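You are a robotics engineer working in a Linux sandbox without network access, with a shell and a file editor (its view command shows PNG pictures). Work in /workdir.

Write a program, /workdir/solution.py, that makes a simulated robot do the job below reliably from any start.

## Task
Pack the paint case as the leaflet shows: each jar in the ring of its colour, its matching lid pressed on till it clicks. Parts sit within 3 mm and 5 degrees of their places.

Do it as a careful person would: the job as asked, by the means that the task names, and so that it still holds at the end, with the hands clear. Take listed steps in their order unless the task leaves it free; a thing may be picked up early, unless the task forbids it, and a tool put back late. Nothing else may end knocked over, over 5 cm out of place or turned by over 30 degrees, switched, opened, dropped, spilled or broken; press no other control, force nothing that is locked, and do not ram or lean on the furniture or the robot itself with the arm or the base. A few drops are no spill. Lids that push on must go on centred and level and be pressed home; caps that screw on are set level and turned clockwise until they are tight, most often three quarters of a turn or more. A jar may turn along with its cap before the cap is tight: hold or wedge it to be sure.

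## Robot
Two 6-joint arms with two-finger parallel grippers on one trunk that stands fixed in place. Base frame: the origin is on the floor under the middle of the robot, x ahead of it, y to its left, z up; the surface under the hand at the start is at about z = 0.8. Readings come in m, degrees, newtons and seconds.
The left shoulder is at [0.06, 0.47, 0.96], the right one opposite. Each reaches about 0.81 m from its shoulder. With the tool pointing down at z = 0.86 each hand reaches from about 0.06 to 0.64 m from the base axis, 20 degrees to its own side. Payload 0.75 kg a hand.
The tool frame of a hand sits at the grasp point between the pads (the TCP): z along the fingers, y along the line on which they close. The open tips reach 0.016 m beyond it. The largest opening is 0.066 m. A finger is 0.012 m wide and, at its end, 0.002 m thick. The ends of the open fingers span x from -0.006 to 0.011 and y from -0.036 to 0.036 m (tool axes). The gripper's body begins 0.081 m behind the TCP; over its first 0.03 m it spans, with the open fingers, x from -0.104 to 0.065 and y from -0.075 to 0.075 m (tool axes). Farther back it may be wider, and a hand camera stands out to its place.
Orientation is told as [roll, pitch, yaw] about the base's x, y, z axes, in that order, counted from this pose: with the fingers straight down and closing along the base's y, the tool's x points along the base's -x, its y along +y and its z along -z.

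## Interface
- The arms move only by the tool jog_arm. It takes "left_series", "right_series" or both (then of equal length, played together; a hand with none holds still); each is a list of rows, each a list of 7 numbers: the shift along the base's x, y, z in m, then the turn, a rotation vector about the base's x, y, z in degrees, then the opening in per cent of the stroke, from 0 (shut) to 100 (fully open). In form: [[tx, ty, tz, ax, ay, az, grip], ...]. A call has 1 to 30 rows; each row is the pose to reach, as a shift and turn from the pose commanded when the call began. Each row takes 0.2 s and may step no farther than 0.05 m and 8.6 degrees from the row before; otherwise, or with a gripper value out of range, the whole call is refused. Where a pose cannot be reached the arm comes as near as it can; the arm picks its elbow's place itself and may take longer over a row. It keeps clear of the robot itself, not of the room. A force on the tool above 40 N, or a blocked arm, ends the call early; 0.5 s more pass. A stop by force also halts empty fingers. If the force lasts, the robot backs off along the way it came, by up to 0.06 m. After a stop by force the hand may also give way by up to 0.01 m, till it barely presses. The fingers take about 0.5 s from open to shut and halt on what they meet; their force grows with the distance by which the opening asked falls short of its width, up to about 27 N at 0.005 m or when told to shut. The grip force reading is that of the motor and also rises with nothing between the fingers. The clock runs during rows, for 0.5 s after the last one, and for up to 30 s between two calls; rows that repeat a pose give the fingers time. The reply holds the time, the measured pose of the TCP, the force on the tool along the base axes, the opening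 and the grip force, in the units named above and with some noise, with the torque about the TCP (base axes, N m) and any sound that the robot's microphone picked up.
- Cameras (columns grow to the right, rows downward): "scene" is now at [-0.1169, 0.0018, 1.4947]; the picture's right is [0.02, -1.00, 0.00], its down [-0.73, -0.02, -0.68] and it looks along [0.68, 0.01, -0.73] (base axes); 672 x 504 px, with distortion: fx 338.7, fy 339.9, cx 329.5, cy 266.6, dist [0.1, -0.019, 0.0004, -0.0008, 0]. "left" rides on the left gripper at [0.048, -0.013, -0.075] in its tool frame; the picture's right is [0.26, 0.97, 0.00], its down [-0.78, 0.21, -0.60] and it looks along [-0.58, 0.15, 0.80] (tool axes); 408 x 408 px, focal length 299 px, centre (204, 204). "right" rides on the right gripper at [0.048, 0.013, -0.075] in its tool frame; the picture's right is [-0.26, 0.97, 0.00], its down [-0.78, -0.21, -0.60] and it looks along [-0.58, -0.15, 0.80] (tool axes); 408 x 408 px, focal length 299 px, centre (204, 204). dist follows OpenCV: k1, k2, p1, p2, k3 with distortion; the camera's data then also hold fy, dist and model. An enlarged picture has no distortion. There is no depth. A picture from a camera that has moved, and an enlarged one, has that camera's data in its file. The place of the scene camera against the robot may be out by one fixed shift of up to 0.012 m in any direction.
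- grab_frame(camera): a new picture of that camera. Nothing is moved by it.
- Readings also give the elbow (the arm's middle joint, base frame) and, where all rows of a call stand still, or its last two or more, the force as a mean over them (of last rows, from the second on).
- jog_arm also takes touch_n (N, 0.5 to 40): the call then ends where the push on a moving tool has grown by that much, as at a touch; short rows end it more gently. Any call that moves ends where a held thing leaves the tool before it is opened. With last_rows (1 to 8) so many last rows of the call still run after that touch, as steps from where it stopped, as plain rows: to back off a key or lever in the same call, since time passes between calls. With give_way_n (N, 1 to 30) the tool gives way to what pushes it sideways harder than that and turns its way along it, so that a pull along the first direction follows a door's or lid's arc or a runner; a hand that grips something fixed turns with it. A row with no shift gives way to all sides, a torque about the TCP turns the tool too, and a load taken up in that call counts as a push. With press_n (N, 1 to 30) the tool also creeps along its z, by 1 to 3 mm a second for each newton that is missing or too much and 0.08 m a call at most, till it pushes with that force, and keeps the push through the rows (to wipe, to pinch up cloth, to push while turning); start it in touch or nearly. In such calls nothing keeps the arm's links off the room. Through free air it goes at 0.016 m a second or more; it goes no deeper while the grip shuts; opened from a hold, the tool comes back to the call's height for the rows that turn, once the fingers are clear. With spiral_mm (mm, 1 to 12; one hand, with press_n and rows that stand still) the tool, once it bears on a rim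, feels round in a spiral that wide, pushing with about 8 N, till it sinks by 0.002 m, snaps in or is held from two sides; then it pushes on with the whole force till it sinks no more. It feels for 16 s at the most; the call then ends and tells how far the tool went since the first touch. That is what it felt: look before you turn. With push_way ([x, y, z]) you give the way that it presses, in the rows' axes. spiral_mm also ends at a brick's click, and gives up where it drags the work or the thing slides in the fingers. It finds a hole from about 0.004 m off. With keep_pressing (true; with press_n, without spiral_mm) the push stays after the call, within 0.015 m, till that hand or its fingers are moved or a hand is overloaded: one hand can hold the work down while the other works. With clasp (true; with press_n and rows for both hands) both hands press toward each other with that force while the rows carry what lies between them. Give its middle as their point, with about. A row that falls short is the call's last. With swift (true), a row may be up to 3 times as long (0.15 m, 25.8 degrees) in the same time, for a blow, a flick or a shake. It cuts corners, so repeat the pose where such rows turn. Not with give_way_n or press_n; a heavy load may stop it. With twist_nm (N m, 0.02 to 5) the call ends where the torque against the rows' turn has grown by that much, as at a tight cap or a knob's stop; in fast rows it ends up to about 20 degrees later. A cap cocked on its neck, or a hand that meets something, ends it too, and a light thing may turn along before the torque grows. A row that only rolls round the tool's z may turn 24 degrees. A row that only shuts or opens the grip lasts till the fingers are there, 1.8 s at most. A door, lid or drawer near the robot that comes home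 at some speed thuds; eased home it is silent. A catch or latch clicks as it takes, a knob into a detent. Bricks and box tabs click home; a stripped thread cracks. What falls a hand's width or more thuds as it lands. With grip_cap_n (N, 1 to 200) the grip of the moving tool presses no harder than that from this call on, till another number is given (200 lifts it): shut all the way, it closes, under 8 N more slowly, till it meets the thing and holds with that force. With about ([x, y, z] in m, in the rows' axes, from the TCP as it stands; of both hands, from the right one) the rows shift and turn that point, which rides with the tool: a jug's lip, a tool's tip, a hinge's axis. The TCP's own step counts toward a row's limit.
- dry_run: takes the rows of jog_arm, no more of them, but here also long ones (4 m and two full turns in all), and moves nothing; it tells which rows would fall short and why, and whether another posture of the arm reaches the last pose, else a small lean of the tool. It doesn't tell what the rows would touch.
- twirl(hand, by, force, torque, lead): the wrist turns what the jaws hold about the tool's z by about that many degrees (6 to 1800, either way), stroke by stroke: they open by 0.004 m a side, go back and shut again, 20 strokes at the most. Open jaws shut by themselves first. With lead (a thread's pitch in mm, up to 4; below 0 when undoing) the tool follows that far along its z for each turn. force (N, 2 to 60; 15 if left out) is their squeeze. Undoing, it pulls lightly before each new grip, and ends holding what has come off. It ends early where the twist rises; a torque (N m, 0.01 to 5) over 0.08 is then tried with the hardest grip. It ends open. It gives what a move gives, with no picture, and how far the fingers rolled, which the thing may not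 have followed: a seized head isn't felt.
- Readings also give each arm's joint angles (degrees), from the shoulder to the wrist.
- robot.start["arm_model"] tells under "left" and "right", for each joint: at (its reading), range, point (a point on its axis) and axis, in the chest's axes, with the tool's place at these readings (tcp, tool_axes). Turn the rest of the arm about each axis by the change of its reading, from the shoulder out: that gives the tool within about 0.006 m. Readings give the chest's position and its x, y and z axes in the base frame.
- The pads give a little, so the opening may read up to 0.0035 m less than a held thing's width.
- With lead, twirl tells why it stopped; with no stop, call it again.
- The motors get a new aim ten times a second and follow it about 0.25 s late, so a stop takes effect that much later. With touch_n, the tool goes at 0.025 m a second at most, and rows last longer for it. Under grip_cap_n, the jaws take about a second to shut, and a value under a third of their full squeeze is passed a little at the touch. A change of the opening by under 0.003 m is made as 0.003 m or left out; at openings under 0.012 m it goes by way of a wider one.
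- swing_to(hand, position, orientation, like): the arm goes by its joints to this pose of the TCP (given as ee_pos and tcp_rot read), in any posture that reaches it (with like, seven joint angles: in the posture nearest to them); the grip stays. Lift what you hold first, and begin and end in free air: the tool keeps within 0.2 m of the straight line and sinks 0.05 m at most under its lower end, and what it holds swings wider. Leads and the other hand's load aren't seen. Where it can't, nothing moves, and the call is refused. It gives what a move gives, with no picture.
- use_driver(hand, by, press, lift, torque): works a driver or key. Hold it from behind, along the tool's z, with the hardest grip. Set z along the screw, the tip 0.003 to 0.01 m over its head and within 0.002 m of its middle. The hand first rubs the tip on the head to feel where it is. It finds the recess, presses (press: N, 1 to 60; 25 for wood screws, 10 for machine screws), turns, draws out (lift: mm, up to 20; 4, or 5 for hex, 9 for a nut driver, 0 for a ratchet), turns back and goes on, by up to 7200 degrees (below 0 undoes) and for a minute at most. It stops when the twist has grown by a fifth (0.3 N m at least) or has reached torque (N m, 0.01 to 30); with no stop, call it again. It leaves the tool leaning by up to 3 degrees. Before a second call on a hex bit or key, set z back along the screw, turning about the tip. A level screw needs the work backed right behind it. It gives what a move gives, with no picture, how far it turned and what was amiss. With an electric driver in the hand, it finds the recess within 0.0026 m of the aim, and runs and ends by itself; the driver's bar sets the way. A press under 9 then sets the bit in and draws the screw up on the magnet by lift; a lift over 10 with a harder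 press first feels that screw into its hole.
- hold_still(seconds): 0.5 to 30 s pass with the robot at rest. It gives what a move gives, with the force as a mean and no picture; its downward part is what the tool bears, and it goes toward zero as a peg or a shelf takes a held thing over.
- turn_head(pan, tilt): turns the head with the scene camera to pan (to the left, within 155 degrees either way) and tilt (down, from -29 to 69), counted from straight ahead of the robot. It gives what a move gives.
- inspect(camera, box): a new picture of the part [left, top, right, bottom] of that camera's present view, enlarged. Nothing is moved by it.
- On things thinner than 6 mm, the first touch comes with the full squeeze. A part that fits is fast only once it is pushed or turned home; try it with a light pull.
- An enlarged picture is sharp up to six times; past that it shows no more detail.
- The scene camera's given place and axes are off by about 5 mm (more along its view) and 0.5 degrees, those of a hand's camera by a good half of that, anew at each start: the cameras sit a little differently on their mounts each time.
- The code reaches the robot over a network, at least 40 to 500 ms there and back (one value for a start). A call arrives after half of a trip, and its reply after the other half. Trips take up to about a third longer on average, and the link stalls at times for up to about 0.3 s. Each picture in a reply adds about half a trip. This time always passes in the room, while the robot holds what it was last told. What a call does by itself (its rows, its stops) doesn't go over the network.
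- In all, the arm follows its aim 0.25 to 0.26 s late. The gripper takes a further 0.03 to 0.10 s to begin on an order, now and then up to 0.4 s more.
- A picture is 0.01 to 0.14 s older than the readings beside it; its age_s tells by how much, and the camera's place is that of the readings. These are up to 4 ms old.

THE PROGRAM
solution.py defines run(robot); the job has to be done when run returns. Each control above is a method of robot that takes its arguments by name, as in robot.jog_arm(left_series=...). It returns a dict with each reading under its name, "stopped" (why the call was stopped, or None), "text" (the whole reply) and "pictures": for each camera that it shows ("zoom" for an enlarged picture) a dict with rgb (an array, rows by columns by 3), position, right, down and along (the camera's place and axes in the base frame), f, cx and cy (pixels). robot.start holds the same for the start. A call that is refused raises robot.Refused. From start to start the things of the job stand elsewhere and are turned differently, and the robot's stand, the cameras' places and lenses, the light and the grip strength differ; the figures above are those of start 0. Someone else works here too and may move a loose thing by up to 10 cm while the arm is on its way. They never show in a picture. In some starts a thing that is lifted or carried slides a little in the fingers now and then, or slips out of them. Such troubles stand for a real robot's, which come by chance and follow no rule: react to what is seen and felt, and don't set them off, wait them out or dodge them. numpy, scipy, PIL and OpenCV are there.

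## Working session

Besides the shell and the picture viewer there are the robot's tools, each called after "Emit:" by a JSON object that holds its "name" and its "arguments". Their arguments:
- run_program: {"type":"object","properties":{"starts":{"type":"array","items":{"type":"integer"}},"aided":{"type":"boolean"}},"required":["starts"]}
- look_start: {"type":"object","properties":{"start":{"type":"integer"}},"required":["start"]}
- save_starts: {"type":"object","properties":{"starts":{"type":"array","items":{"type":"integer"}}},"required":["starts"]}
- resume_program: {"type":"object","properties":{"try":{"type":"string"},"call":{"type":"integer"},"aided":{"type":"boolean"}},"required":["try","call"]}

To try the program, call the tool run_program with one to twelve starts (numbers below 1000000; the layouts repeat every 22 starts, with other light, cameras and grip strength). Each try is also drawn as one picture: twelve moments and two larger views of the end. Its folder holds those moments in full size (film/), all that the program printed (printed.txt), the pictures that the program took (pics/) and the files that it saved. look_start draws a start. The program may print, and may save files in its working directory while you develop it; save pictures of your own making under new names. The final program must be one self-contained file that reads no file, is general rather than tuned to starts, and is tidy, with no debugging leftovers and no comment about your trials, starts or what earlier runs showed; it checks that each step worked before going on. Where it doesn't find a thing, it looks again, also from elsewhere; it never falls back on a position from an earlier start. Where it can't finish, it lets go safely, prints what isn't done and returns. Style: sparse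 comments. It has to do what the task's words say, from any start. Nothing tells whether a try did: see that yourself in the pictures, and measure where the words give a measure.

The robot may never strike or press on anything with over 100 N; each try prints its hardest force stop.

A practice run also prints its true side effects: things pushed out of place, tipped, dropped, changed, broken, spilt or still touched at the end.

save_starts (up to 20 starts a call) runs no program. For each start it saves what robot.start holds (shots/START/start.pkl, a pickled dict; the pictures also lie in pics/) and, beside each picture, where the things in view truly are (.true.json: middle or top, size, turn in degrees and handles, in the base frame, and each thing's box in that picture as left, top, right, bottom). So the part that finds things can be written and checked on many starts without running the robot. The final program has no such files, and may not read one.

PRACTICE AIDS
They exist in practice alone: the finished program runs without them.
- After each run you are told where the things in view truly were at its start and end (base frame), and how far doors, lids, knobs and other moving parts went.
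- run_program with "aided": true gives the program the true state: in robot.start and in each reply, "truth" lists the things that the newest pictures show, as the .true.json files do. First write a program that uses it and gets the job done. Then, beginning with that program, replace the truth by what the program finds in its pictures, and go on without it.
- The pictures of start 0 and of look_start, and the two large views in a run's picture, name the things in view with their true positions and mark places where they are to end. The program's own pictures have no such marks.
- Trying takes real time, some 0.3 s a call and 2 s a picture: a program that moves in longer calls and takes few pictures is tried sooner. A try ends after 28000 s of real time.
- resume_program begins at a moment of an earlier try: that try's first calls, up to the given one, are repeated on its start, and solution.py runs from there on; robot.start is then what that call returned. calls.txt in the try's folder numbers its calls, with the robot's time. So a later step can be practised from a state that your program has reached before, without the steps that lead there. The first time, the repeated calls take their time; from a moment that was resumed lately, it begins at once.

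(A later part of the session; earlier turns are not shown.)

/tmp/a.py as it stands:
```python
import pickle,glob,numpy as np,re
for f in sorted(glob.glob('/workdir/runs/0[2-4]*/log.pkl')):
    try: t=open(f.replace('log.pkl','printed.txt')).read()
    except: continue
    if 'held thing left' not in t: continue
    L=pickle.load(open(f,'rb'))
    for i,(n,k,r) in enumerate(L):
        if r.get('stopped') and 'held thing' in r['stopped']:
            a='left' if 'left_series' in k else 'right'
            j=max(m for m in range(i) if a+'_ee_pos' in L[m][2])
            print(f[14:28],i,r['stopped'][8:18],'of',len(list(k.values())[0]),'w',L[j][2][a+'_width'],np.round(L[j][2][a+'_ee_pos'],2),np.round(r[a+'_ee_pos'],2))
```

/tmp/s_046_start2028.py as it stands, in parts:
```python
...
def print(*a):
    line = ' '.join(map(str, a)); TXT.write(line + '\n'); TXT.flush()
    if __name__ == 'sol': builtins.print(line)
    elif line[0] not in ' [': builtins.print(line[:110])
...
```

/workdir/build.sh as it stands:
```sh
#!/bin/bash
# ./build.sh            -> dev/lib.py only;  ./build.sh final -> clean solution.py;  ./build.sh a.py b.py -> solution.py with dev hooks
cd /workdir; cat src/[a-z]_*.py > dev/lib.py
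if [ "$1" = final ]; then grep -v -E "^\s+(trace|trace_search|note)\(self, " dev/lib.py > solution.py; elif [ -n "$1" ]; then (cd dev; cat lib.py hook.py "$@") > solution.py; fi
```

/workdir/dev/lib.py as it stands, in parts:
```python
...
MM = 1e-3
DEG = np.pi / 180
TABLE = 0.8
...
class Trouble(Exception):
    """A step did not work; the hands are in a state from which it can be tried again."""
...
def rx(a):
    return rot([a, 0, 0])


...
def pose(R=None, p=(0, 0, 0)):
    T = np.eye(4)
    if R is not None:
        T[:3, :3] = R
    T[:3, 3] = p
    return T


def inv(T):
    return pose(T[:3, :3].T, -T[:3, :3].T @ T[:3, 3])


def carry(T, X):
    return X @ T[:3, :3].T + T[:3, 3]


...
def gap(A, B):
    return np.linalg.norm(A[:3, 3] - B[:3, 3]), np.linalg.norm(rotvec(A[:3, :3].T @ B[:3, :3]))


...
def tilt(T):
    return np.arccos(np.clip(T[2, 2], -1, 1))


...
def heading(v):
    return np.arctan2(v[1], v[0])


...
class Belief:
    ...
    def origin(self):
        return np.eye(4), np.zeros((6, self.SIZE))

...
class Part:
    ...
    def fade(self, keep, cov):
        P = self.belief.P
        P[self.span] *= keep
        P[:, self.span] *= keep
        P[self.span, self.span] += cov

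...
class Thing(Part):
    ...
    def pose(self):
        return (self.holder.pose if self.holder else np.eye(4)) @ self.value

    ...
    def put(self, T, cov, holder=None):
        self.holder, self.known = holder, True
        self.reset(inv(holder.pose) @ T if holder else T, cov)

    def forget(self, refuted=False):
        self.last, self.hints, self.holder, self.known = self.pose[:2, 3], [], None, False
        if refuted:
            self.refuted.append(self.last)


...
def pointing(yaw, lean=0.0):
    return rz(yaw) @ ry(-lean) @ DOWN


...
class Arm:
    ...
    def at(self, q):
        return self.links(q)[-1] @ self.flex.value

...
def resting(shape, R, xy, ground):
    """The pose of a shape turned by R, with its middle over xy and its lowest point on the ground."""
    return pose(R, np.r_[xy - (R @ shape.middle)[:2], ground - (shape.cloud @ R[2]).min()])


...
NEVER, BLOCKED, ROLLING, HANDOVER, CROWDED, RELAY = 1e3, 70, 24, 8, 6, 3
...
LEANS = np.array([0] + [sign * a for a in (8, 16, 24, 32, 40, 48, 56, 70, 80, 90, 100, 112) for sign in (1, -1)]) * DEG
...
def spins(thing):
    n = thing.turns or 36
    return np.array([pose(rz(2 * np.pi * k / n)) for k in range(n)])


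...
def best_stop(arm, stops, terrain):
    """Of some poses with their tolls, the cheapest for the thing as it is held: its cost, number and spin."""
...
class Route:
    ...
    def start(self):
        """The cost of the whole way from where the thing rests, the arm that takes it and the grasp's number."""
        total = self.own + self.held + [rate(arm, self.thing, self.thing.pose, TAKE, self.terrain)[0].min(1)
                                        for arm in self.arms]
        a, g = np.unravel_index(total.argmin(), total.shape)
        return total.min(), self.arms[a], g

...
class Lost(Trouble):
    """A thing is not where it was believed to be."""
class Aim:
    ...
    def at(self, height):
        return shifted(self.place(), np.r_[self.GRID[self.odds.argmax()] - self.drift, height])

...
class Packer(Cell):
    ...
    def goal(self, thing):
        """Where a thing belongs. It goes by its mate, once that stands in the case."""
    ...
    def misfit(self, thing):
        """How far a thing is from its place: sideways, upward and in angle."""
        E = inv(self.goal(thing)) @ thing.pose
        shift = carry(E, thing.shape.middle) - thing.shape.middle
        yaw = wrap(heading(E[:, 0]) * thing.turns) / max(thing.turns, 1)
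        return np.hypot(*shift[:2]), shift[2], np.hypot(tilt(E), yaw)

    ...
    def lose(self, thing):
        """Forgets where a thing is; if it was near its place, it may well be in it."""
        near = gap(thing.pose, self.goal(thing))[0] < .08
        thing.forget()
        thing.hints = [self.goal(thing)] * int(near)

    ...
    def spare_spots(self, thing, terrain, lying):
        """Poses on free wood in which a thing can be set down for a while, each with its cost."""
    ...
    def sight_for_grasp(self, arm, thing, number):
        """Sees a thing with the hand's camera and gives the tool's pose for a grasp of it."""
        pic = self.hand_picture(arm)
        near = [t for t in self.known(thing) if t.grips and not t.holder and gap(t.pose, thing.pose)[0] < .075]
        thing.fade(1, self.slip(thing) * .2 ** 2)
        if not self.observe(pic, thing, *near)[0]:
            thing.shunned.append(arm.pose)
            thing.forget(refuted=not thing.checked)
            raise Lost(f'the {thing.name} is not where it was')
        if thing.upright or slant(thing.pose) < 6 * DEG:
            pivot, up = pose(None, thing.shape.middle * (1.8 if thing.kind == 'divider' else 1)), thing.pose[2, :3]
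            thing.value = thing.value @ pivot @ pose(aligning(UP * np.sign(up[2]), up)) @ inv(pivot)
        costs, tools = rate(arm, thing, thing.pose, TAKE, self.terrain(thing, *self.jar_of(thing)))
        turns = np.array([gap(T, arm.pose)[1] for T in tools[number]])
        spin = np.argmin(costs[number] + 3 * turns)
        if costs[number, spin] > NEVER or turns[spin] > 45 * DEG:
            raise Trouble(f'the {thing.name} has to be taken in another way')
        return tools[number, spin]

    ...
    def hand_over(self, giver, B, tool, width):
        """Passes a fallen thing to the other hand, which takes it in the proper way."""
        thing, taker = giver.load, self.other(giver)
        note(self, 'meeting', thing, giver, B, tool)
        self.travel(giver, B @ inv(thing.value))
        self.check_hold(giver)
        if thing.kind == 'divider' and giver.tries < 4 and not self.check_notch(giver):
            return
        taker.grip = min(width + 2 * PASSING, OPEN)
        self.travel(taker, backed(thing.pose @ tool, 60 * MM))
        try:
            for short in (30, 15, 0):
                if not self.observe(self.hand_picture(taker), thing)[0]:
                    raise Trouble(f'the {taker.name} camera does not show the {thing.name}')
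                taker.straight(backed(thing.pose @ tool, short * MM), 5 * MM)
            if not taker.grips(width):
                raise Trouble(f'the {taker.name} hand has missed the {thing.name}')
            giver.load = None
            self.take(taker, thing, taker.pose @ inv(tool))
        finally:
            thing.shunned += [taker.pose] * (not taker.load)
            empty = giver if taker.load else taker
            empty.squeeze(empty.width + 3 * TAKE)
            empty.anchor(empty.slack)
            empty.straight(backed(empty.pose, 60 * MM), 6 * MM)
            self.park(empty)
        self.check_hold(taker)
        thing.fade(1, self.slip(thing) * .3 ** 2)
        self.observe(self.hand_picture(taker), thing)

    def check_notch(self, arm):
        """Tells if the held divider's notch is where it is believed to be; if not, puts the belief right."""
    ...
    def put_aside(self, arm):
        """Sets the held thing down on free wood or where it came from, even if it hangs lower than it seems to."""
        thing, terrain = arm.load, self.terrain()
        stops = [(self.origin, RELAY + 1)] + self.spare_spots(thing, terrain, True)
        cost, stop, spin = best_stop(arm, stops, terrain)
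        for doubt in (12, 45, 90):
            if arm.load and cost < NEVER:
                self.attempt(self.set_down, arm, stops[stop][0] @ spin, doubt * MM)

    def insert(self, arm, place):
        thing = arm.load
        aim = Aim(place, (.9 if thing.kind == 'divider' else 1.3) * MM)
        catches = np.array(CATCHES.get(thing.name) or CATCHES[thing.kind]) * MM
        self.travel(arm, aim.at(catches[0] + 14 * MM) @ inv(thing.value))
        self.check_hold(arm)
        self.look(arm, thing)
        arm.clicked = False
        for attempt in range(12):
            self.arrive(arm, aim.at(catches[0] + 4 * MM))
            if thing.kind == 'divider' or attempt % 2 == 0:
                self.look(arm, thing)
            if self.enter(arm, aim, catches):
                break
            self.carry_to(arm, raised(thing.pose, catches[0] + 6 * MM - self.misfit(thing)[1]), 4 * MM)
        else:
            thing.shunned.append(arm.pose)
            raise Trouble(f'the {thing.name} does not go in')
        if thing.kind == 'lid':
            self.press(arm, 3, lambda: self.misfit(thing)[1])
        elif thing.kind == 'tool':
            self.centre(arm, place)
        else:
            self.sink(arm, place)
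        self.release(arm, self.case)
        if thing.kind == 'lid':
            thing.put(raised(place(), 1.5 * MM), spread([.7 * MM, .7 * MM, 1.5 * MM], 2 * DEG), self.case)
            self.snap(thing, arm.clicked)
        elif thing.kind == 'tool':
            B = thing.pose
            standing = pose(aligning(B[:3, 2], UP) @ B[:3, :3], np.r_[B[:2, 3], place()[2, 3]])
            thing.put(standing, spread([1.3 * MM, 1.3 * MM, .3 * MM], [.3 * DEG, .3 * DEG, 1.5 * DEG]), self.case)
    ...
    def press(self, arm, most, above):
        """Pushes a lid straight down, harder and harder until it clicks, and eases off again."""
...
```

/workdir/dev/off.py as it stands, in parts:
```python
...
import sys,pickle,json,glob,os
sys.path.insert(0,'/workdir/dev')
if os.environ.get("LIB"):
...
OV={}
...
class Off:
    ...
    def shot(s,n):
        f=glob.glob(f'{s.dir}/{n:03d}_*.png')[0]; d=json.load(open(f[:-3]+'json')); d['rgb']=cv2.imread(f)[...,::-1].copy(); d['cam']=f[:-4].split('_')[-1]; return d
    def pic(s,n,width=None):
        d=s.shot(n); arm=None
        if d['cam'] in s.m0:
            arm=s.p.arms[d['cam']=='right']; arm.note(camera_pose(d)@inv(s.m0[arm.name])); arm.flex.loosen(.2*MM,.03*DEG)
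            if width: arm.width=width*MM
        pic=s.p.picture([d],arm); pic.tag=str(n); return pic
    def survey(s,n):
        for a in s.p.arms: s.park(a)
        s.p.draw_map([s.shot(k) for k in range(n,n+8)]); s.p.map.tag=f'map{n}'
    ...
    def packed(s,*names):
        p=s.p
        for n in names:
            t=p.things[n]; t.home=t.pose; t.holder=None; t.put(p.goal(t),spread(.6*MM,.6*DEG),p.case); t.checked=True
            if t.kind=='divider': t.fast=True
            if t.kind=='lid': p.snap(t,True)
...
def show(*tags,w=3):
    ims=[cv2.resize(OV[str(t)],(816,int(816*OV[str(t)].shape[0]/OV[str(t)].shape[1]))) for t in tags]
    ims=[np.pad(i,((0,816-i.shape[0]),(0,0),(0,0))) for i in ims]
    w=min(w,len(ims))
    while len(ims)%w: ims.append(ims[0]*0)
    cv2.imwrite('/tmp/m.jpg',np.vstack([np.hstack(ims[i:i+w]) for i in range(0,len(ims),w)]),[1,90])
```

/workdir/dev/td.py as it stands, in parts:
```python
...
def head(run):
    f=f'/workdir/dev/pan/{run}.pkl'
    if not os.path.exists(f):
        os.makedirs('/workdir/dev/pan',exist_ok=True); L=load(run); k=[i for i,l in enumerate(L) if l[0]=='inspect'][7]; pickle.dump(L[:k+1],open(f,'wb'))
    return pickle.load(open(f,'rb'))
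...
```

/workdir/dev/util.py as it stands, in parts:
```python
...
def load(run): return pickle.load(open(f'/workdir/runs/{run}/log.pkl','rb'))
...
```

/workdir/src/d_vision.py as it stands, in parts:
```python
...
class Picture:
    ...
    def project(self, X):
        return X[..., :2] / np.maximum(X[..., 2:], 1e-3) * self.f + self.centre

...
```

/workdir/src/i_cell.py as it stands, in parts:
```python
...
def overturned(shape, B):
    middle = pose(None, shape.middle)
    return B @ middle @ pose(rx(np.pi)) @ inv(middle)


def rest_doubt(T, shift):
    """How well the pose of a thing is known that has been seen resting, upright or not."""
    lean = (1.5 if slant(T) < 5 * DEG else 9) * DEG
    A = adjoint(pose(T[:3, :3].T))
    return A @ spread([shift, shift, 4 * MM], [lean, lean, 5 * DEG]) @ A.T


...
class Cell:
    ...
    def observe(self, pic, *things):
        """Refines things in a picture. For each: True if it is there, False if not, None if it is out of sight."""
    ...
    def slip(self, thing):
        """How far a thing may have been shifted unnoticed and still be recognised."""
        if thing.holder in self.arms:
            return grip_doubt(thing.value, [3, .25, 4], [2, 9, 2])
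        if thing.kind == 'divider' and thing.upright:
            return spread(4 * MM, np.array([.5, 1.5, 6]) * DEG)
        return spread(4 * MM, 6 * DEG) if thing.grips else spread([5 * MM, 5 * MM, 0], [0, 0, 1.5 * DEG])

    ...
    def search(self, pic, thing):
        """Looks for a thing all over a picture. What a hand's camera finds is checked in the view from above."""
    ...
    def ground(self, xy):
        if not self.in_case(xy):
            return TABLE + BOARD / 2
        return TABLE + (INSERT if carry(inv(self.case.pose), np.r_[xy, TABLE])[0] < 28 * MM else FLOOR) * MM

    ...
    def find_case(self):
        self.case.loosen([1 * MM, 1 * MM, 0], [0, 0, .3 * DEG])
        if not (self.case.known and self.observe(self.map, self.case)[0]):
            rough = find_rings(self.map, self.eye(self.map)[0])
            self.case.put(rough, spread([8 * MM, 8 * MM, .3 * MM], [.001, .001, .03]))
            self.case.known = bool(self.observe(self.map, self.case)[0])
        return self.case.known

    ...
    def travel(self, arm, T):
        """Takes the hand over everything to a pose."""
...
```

View /tmp/m.jpg

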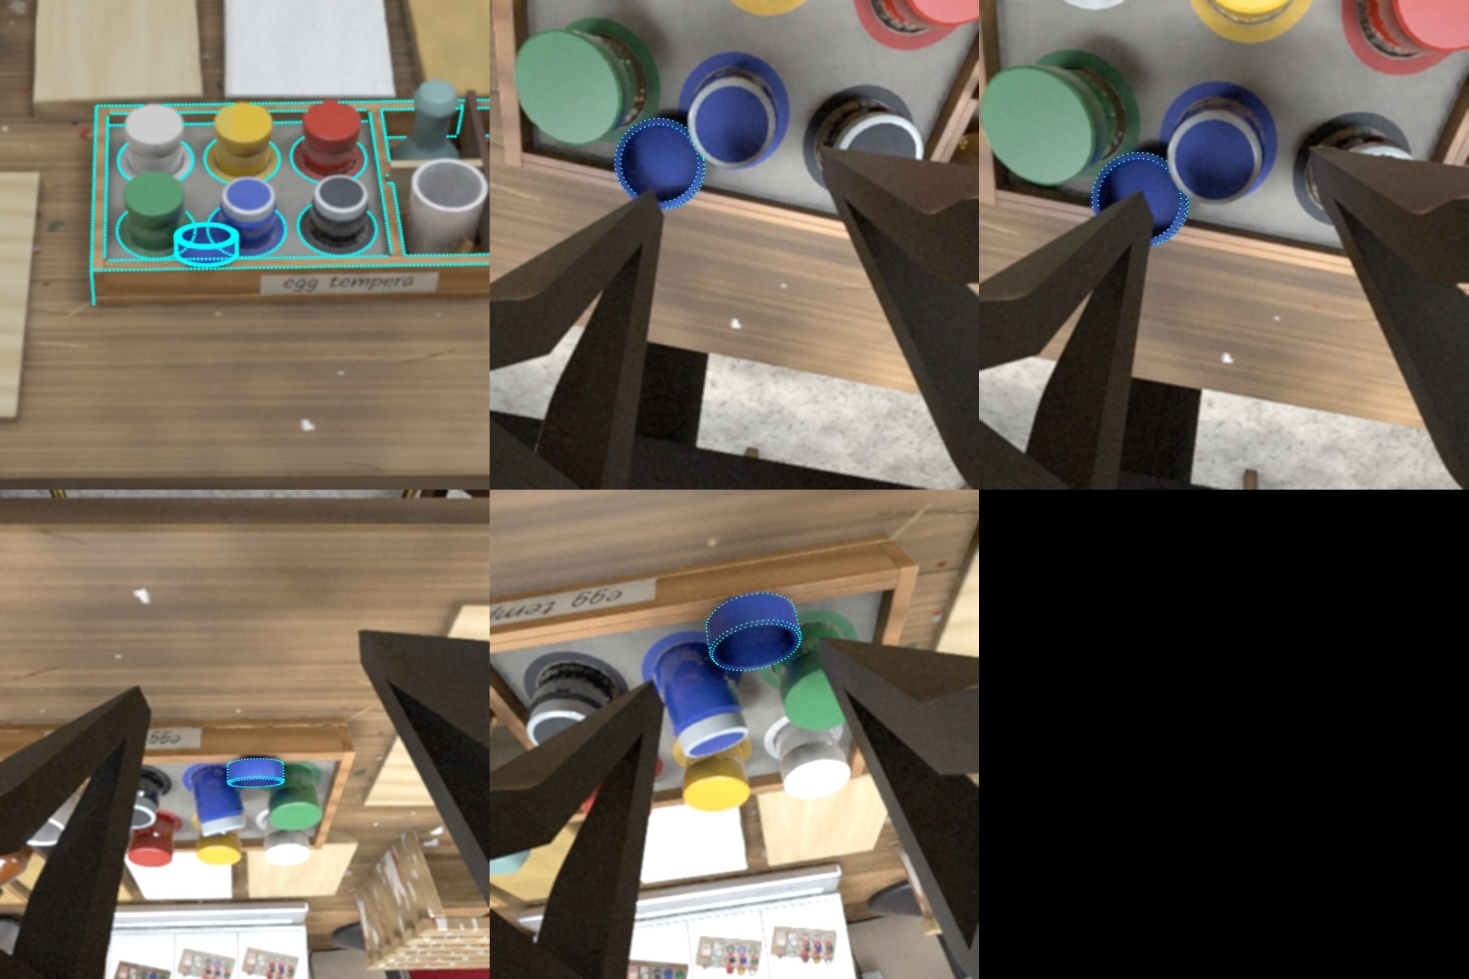

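```bash
cd /workdir && python3 - <<'E'
import sys; sys.path.insert(0,'/workdir/dev'); from ed import sub
sub('j','''            thing.shunned.append(arm.pose)
            thing.forget(refuted=not thing.checked)
            raise Lost(f'the {thing.name} is not where it was')
''','''            if thing.kind == 'lid' and thing.home is not None:
                B = overturned(thing.shape, thing.pose)
                thing.put(B, rest_doubt(B, 2 * MM), thing.holder)
                if self.observe(pic, thing)[0]:
                    raise Trouble(f'the {thing.name} lies the other way up')
            thing.shunned.append(arm.pose)
            thing.forget(refuted=not thing.checked)
            raise Lost(f'the {thing.name} is not where it was')
''')
sub('j',"""        if thing.kind == 'divider' and giver.tries < 4 and not self.check_notch(giver):
""","""        edgewise = thing.kind == 'divider' and giver.width > 20 * MM
        if edgewise and giver.tries < 4 and not self.check_notch(giver):
""")
sub('j','''        stops = [(self.origin, RELAY + 1)] + self.spare_spots(thing, terrain, True)
        cost, stop, spin = best_stop(arm, stops, terrain)
''','''        stops = [(self.origin, RELAY + 1)] + self.spare_spots(thing, terrain, True)
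        # Failing those, it is left leaning as low as the hand can get it, to settle by itself.
        xy = carry(self.origin, thing.shape.middle)[:2]
        for yaw, lean, roll in itertools.product((0, np.pi), LEANS[:15], (-.5, .5)):
            R = pointing(heading(self.origin[:, 0]) + yaw, lean) @ rx(roll) @ thing.value[:3, :3]
            B = resting(thing.shape, R, xy, self.ground(xy))
            stops.append((B, BLOCKED + (carry(B, thing.shape.middle)[2] - TABLE) / MM))
        cost, stop, spin = best_stop(arm, stops, terrain)
''')
sub('j','''        self.travel(arm, aim.at(catches[0] + 14 * MM) @ inv(thing.value))''','''        self.travel(arm, aim.at(catches[0] + 18 * MM) @ inv(thing.value))''')
sub('j','''            self.press(arm, 3, lambda: self.misfit(thing)[1])
''','''            self.press(arm, 3, lambda: self.misfit(thing)[1])
            if self.misfit(thing)[1] < -MM and not arm.clicked:
                thing.fade(1, self.slip(thing))
                raise Trouble(f'the {thing.name} has not met its jar')
''')
E
./build.sh; cat > dev/o8.py <<'E'
from off import *
o=pickle.load(open('/tmp/o2065.pkl','rb')); p=o.p
L=p.arms[0]; lid,jar=p.things['blue lid'],p.things['blue jar']
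o.packed('black lid'); lid.home=lid.pose; lid.forget(); 
o.survey(1297); p.find_case(); p.lose(jar); print(p.search(p.map,jar))
ns=[int(os.path.basename(f).split('_')[0]) for f in glob.glob(o.dir+'/13[0-6]?_[lr]*.png')]; ns=sorted(ns)[:5]; print(ns)
for n in ns:
    jar.hints=[jar.pose] if jar.known else jar.hints; jar.known=False; jar.holder=None; p.search(o.pic(n,50),jar)
X=p.map.project(carry(inv(p.head.value),p.goal(jar)[:3,3])).astype(int); OV['m']=OV['map1297'][X[1]-200:X[1]+200,X[0]-200:X[0]+200]
for n in ns:
    if str(n) not in OV: OV[str(n)]=o.shot(n)['rgb'][...,::-1]
show('m',*ns); im=cv2.imread('/tmp/m.jpg'); cv2.imwrite('/tmp/m.jpg',cv2.resize(im,None,fx=.6,fy=.6))
E
cd dev; time python3 o8.py
```

```text
   map1297 case share 0.89 paint 0.95 d [ 0.14 -0.27  0.03] [-0.01 -0.01  0.09] mah 0.5 
  search map1297 blue jar [(0.95, 143, (-42, -167, 28)), (0.4, 127, (-44, -167, 37)), (0.4, 127, (-43, -163, 32)), (0.39, 39, (-43, -167, 28))]
   map1297 blue jar share 0.99 paint 1.00 d [ 0.05  0.03 -0.21] [ 0.21 -0.15  0.04] mah 0.1 
True
[1306, 1310, 1328, 1331, 1342]
  search 1306 blue jar [(0.47, 147, (-61, -48, 46)), (0.4, 133, (-65, -40, 42)), (0.37, 101, (-65, -34, 39)), (0.35, 99, (-68, -31, 41))]
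   1306 blue jar share 0.74 paint 0.99 d [-0.04  0.    0.26] [-0.1   0.01  0.  ] mah 0.1 
   map1297 blue jar share 0.63 paint 0.97 d [-0.34 -0.04  0.87] [ 1.02  1.47 -0.62] mah 2.6 
  search 1310 blue jar [(0.43, 44, (-63, -35, 51)), (0.33, 145, (-62, -39, 51)), (0.26, 143, (-58, -46, 52)), (0.23, 175, (-59, -44, 32))]
   1310 blue jar share 0.65 paint 0.92 d [ 0.12 -0.14 -0.03] [-0.19 -0.23  0.13] mah 0.1 
   map1297 blue jar share 0.71 paint 0.98 d [ 2.78 -5.31 -0.47] [-3.42  1.37 -0.  ] mah 1.6 
  search 1328 blue jar [(0.39, 40, (-62, -34, 48)), (0.3, 147, (-53, -41, 43)), (0.28, 136, (-38, -152, 25)), (0.25, 135, (-62, -37, 40))]
  search 1331 blue jar [(0.55, 127, (-47, -158, 32)), (0.54, 128, (-47, -159, 33)), (0.5, 41, (-66, -39, 48)), (0.44, 162, (-42, -172, 25))]
   1331 blue jar share 0.60 paint 0.95 d [ 5.12  7.6  20.27] [-9.52 -3.47  1.34] mah 4.0 
   map1297 blue jar share 0.76 paint 1.00 d [1.52 2.97 0.06] [-0.16  0.1  -0.03] mah 2.1 
  search 1342 blue jar [(0.3, 55, (-69, -43, 47)), (0.28, 156, (-63, -55, 49)), (0.27, 155, (-67, -50, 60)), (0.23, 85, (-68, -34, 49))]
real	0m26.482s
user	0m31.137s
sys	0m0.328s
```

View /tmp/m.jpg

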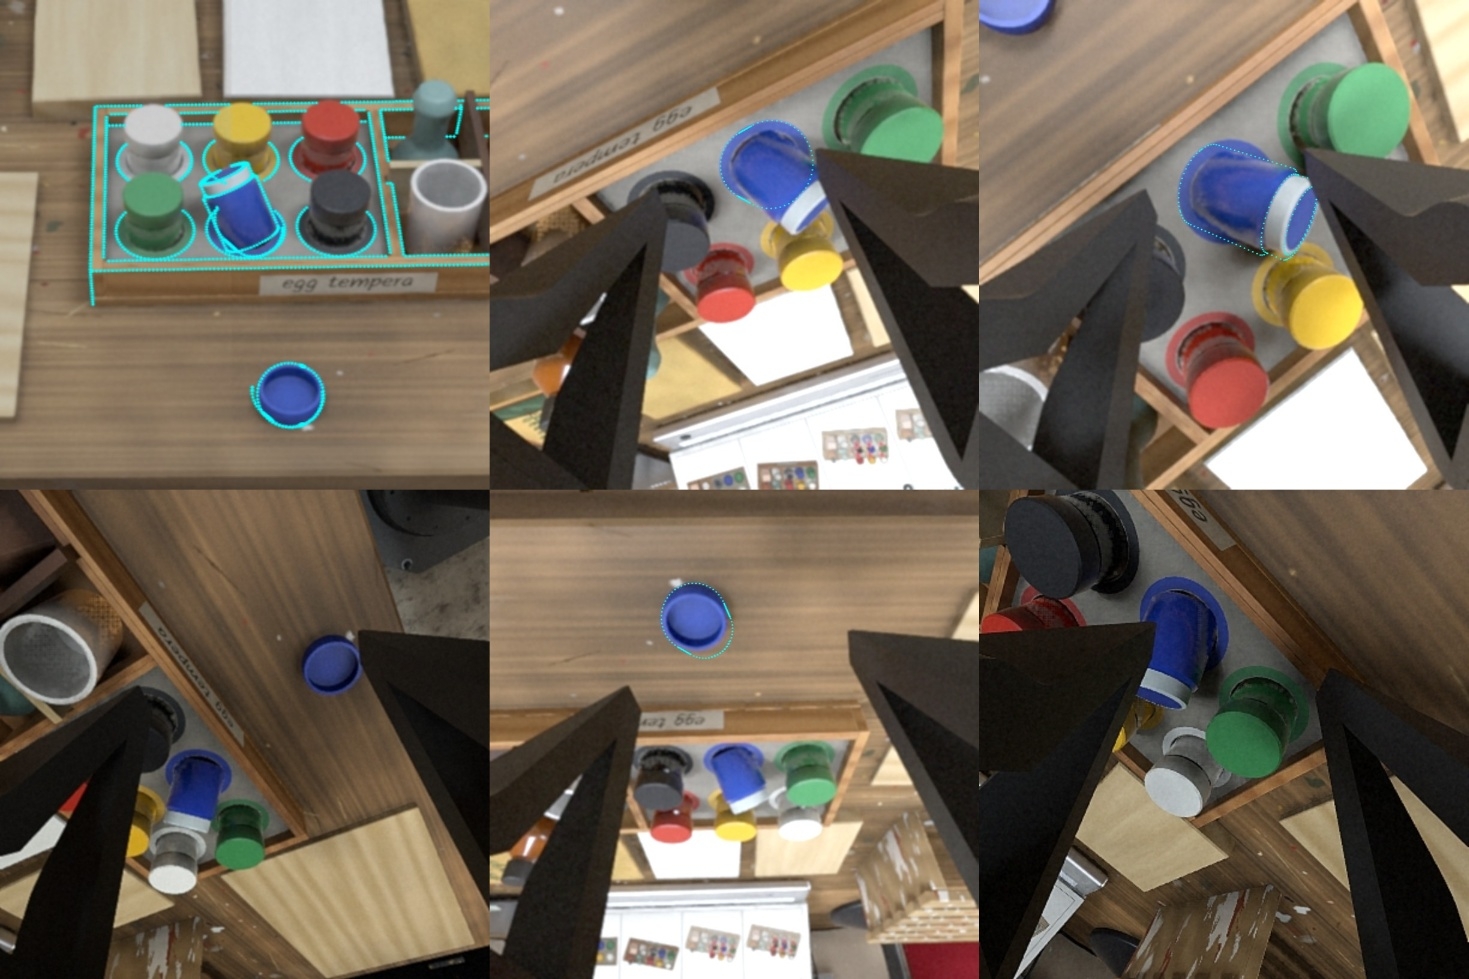

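```bash
cd /workdir && python3 - <<'E'
import sys; sys.path.insert(0,'/workdir/dev'); from ed import sub
sub('j','''        """Forgets where a thing is; if it was near its place, it may well be in it."""
        near = gap(thing.pose, self.goal(thing))[0] < .08
        thing.forget()
        thing.hints = [self.goal(thing)] * int(near)
''','''        """Forgets where a thing is; if it was near its place, it may well be in it, a jar also cocked."""
        goal = self.goal(thing)
        near = gap(thing.pose, goal)[0] < .08
        thing.forget()
        cocked = [goal @ S @ pose(rx(25 * DEG), (0, 6 * MM, 10 * MM)) for S in spins(thing)[::6] if thing.kind == 'jar']
        thing.hints = [goal] + cocked if near else []
''')
E
./build.sh; cd dev; sed -i 's/lid.home=lid.pose; lid.forget(); /lid.home=lid.pose; lid.forget(); o.survey(1297); p.search(p.map,lid)/' o8.py; python3 o8.py | grep -E "search|True|False"
```

```text
  search map1297 blue lid [(0.9, 177, (-42, -162, 21)), (0.9, 178, (-41, -159, 16)), (0.89, 179, (-41, -155, 11)), (0.73, 142, (-42, -162, 21))]
  search map1297 blue jar [(0.44, 37, (-68, -26, 39)), (0.44, 39, (-67, -24, 38)), (0.34, 132, (-65, -51, 55)), (0.29, 125, (-66, -51, 52))]
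True
  search 1306 blue jar [(0.47, 147, (-61, -48, 46)), (0.4, 133, (-65, -40, 42)), (0.39, 38, (-68, -27, 39)), (0.37, 101, (-65, -34, 39))]
  search 1310 blue jar [(0.43, 44, (-63, -35, 51)), (0.33, 145, (-62, -38, 51)), (0.26, 143, (-58, -46, 53)), (0.24, 175, (-59, -44, 32))]
  search 1328 blue jar [(0.39, 40, (-62, -34, 48)), (0.31, 121, (-44, -160, 15)), (0.3, 147, (-53, -41, 43)), (0.28, 59, (-54, -41, 51))]
  search 1331 blue jar [(0.5, 41, (-66, -39, 48)), (0.49, 127, (-60, -66, 58)), (0.47, 130, (-66, -60, 53)), (0.45, 34, (-68, -41, 49))]
  search 1342 blue jar [(0.39, 41, (-65, -40, 52)), (0.3, 55, (-69, -43, 47)), (0.28, 156, (-63, -55, 49)), (0.26, 155, (-67, -50, 60))]
```

View /tmp/m.jpg

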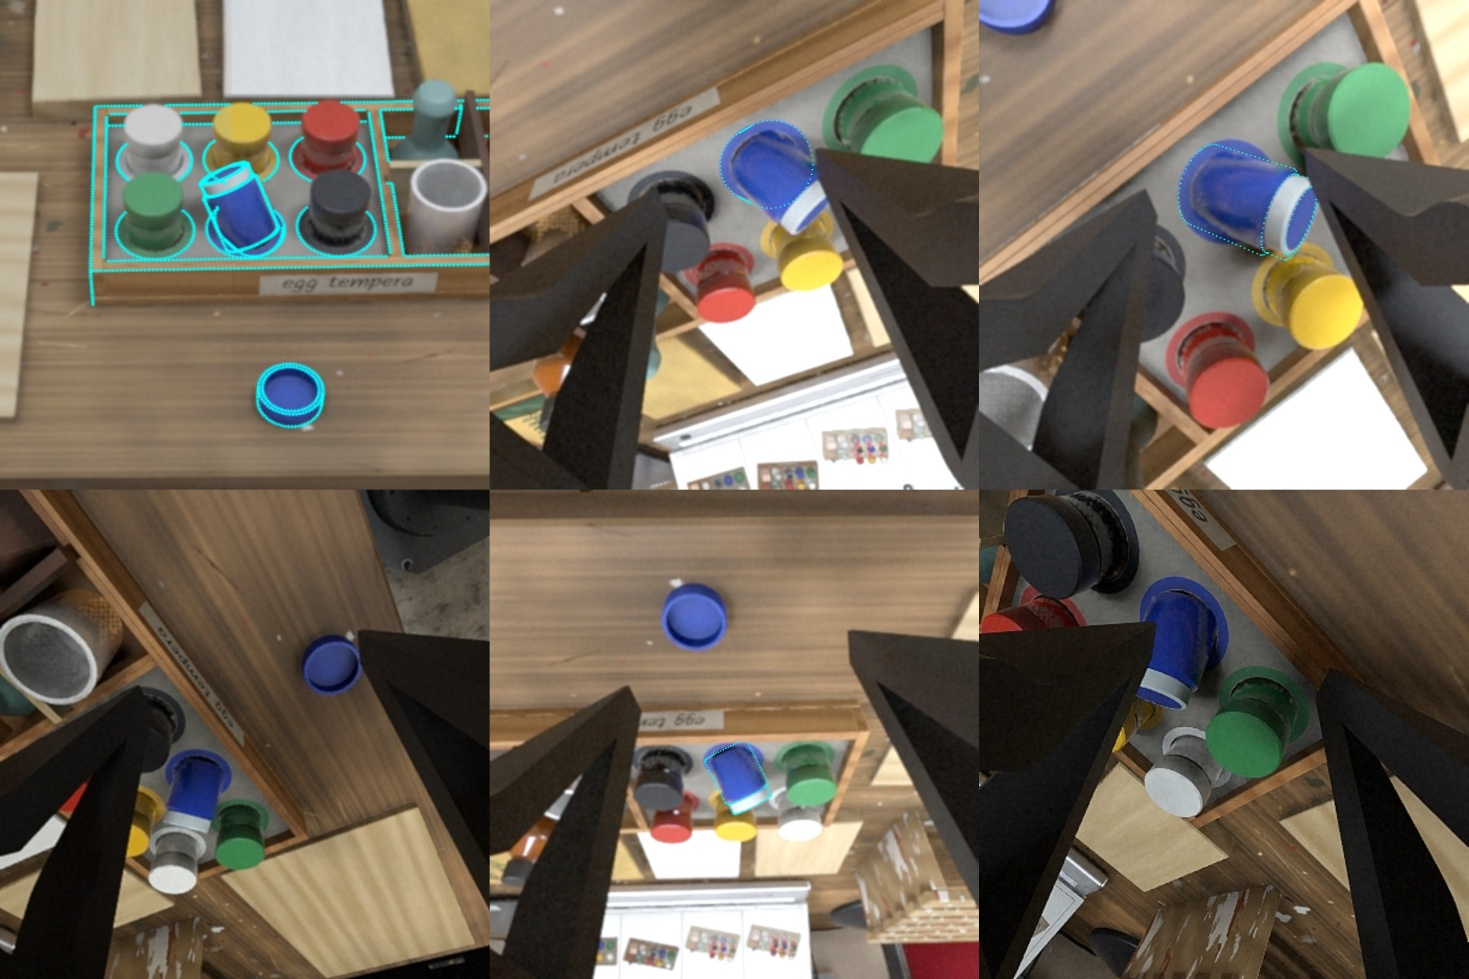

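```bash
cd /workdir && python3 - <<'E'
import sys; sys.path.insert(0,'/workdir/dev'); from ed import sub
sub('j',"pose(rx(25 * DEG), (0, 6 * MM, 10 * MM))","pose(rx(30 * DEG), (0, 4 * MM, 10 * MM))")
sub('i','''            return .2 * away + .08''','''            away += .6 * (thing.kind == 'jar' and abs(tilt(B) - 138 * DEG) < 25 * DEG)  # it would tip over
            return .2 * away + .08''')
E
./build.sh; cat dev/flat3.py dev/drop2.py; python3 - <<'E'
import pickle
for s in (2062,2065,2055,2058,2056,2060,2063,2066,2067,2057): print(s,pickle.load(open(f'/workdir/shots/{s}/start.pkl','rb'))['left_ee_pos'],pickle.load(open(f'/workdir/shots/{s}/start.pkl','rb'))['pictures']['scene']['f'])
E
```

```text
VERB[0]=1; SAVE[0]=0
del STEPS[2:]
class Enough(BaseException): pass
_deliver = Packer.deliver; DROPPED = {}
def snapshot(P, pic, thing, tag):
    who = lambda h: None if h is None else h.name
    pickle.dump(dict(P=P.belief.P, values=[p.value for p in P.belief.parts], arms=[(a.q, a.width) for a in P.arms],
        things={n: (t.known, who(t.holder), t.checked, t.last, t.home, t.fast) for n, t in P.things.items()}, gains={who(k): v for k, v in P.gains.items()},
        map=P.map.shots, first=FIRST[0], pic=pic.shots if pic.arm else None, arm=who(pic.arm), name=thing.name, hints=thing.hints, refuted=thing.refuted, truth=P.robot.truth[thing.name], start=P.robot.start, overview=P.overview), open(f'snap_{tag}.bin', 'wb'))
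FIRST = []
_ts = Packer.take_stock
def take_stock(self, anew=True):
    FIRST.append(FIRST[0] if FIRST else self.map.shots); _ts(self, anew)
Packer.take_stock = take_stock
RNG = []
def deliver(self, arm):
    thing = arm.load
    if not RNG: RNG.append(np.random.default_rng(SEED + int(abs(self.robot.start['left_ee_pos'][0]) * 1e4) + int(self.robot.truth['case']['centre'][0] * 1e3))); RNG.append('dark divider' if RNG[0].random() < DARK else 'pale divider')
    rng, victim = RNG
    if thing.name == victim and not DROPPED:
        DROPPED[0] = self.robot.n
        way = (self.goal(thing) - thing.pose)[:3, 3] * [1, 1, 0]
        T = shifted(arm.pose, way * rng.uniform(0, .3) + [rng.uniform(-.012, .012), 0, rng.uniform(0.0, .05)])
        T[:3, :3] = rot(rng.normal(0, 4, 3) * DEG) @ rot(thing.pose[:3, 0] * rng.choice([-1, 1]) * rng.uniform(6, 14) * DEG) @ T[:3, :3]
        self.travel(arm, T); arm.squeeze(.03); self.robot.hold_still(seconds=1)
        arm.load = None; self.lose(thing)
        raise Lost('dropped')
    _deliver(self, arm)
Packer.deliver = deliver
_search = Packer.search
def search(self, pic, thing):
    if DROPPED and thing.name == RNG[1]:
        t = self.robot.truth[thing.name]; print(' TRUE', thing.name, t['centre'], t['yaw'], t['tilt'], t['foot_top_z'], t['call'])
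        snapshot(self, pic, thing, self.robot.n)
    r = _search(self, pic, thing)
    if DROPPED and r: print(' GOT', carry(thing.pose, thing.shape.middle) * 1e3, round(heading(thing.pose[:, 0]) / DEG), round(tilt(thing.pose) / DEG))
    return r
Packer.search = search
_adv = Packer.advance
def advance(self, thing):
    if self.robot.n > (DROPPED[0] + 120 if DROPPED else 130) or DROPPED and thing.name != RNG[1]: raise Enough
    _adv(self, thing)
Packer.advance = advance
SEED, DARK = 0, .35
_work = Packer.work
def work(self):
    try: _work(self)
    except Enough: print('ENOUGH')
Packer.work = work
VERB[0]=1; SAVE[0]=0
# practice: lids are let go in odd attitudes, then the normal logic has to recover
_deliver = Packer.deliver; DROPPED = set(); RNG = []
_begin = Packer.begin
def begin(self):
    _begin(self)
    RNG.append(np.random.default_rng(int(abs(self.case.pose[0, 3]) * 1e6) + 1))
    cs = list(RNG[0].permutation(list(RINGS))[:4])
    STEPS[:] = [[c + ' jar' for c in cs], [c + ' lid' for c in cs]]
Packer.begin = begin
def deliver(self, arm):
    thing, rng = arm.load, RNG[0]
    if thing.kind == 'lid' and thing.name not in DROPPED:
        DROPPED.add(thing.name)
        A = thing.pose; way = (self.goal(thing) - A)[:3, 3] * [1, 1, 0]
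        for _ in range(400):
            a = rng.uniform(0, 2 * np.pi); lean = rng.uniform(LO, HI) * DEG
            B = pose(rz(a) @ rx(lean) @ rz(rng.uniform(0, 2 * np.pi)), A[:3, 3] + way * rng.uniform(0, .9))
            B[2, 3] = TABLE + rng.uniform(.07, .14); T = B @ inv(thing.value)
            if strain(arm, T) < 8 and self.terrain().shortfall(carry(T, hand_points(OPEN))) < -.005 and abs(B[0, 3] - self.case.pose[0, 3]) < .07 and carry(inv(self.case.pose), B[:3, 3])[0] < -.19: break
        else: return _deliver(self, arm)
        self.travel(arm, T); arm.squeeze(.06); self.robot.hold_still(seconds=2)
        arm.load = None; self.lose(thing)
        raise Lost(f'dropped {thing.name} {lean / DEG:.0f}')
    _deliver(self, arm)
Packer.deliver = deliver
_search = Packer.search
def search(self, pic, thing):
    r = _search(self, pic, thing)
    if thing.name in DROPPED:
        t = self.robot.truth.get(thing.name)
        if t: print(' TRUE', thing.name, t['centre'], t['tilt'], t['call'])
        if r: print(' GOT', carry(thing.pose, thing.shape.middle) * 1e3, round(tilt(thing.pose) / DEG))
    return r
Packer.search = search
LO, HI = 45, 115
2062 [0.3516, 0.0173, 1.0148] 253.8
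2065 [0.3482, 0.0532, 1.0149] 281.3
2055 [0.2682, 0.1091, 1.0739] 253.7
2058 [0.3305, 0.1241, 1.0473] 266.5
2056 [0.3447, 0.0739, 1.0154] 300.9
2060 [0.2879, -0.0083, 1.015] 295.5
2063 [0.3502, 0.2277, 1.0798] 314.1
2066 [0.3511, 0.0272, 1.0148] 351.0
2067 [0.2626, 0.1219, 1.0933] 330.4
2057 [0.32, 0.1498, 1.049] 344.6
```

```bash
cd /workdir && ls && cat build.sh && wc -l src/* && diff -rq src keep/src_055; ls dev | head -100
```

```text
__pycache__
build.sh
dev
keep
pics
runs
shots
solution.py
src
start0
#!/bin/bash
# ./build.sh            -> dev/lib.py only;  ./build.sh final -> clean solution.py;  ./build.sh a.py b.py -> solution.py with dev hooks
cd /workdir; cat src/[a-z]_*.py > dev/lib.py
if [ "$1" = final ]; then grep -v -E "^\s+(trace|trace_search|note)\(self, " dev/lib.py > solution.py; elif [ -n "$1" ]; then (cd dev; cat lib.py hook.py "$@") > solution.py; fi
   129 src/a_geom.py
   188 src/b_shapes.py
   158 src/c_models.py
   320 src/d_vision.py
    91 src/e_belief.py
   166 src/f_arm.py
    99 src/g_find.py
   183 src/h_plan.py
   400 src/i_cell.py
   667 src/j_job.py
  2401 total
Files src/d_vision.py and keep/src_055/d_vision.py differ
Files src/i_cell.py and keep/src_055/i_cell.py differ
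Files src/j_job.py and keep/src_055/j_job.py differ
at.py
base0.py
bias.py
colours.pkl
conv.py
dbg.py
div.py
drop.py
drop2.py
ds.py
ds2.py
ds3.py
ed.py
endpic.py
ends.py
final_off.py
flat.py
flat2.py
flat3.py
flip.py
fr.py
hb0.py
hb1.py
hb2.py
hb3.py
held
held3
hook.py
kin0.py
lg.sh
lib.py
meas1.py
meas2.py
meas3.py
meas4.py
meas5.py
mem.py
mont.py
mos0.py
mp.py
o1.py
o2.py
o3.py
o4.py
o5.py
o6.py
o7.py
o8.py
off.py
opt.py
pan
patch1.py
probe.py
rd.py
refine.py
replay.py
rp.sh
sh.py
slips.py
snaps.py
survey.py
t1.py
t10.py
t11.py
t12.py
t13.py
t14.py
t15.py
t16.py
t17.py
t18.py
t2.py
t20.py
t21.py
t22.py
t23.py
t24.py
t25.py
t26.py
t27.py
t28.py
t29.py
t3.py
t30.py
t31.py
t32.py
t33.py
t34.py
t35.py
t36.py
t37.py
t38.py
t39.py
t4.py
t40.py
t41.py
t42.py
t43.py
t44.py
```

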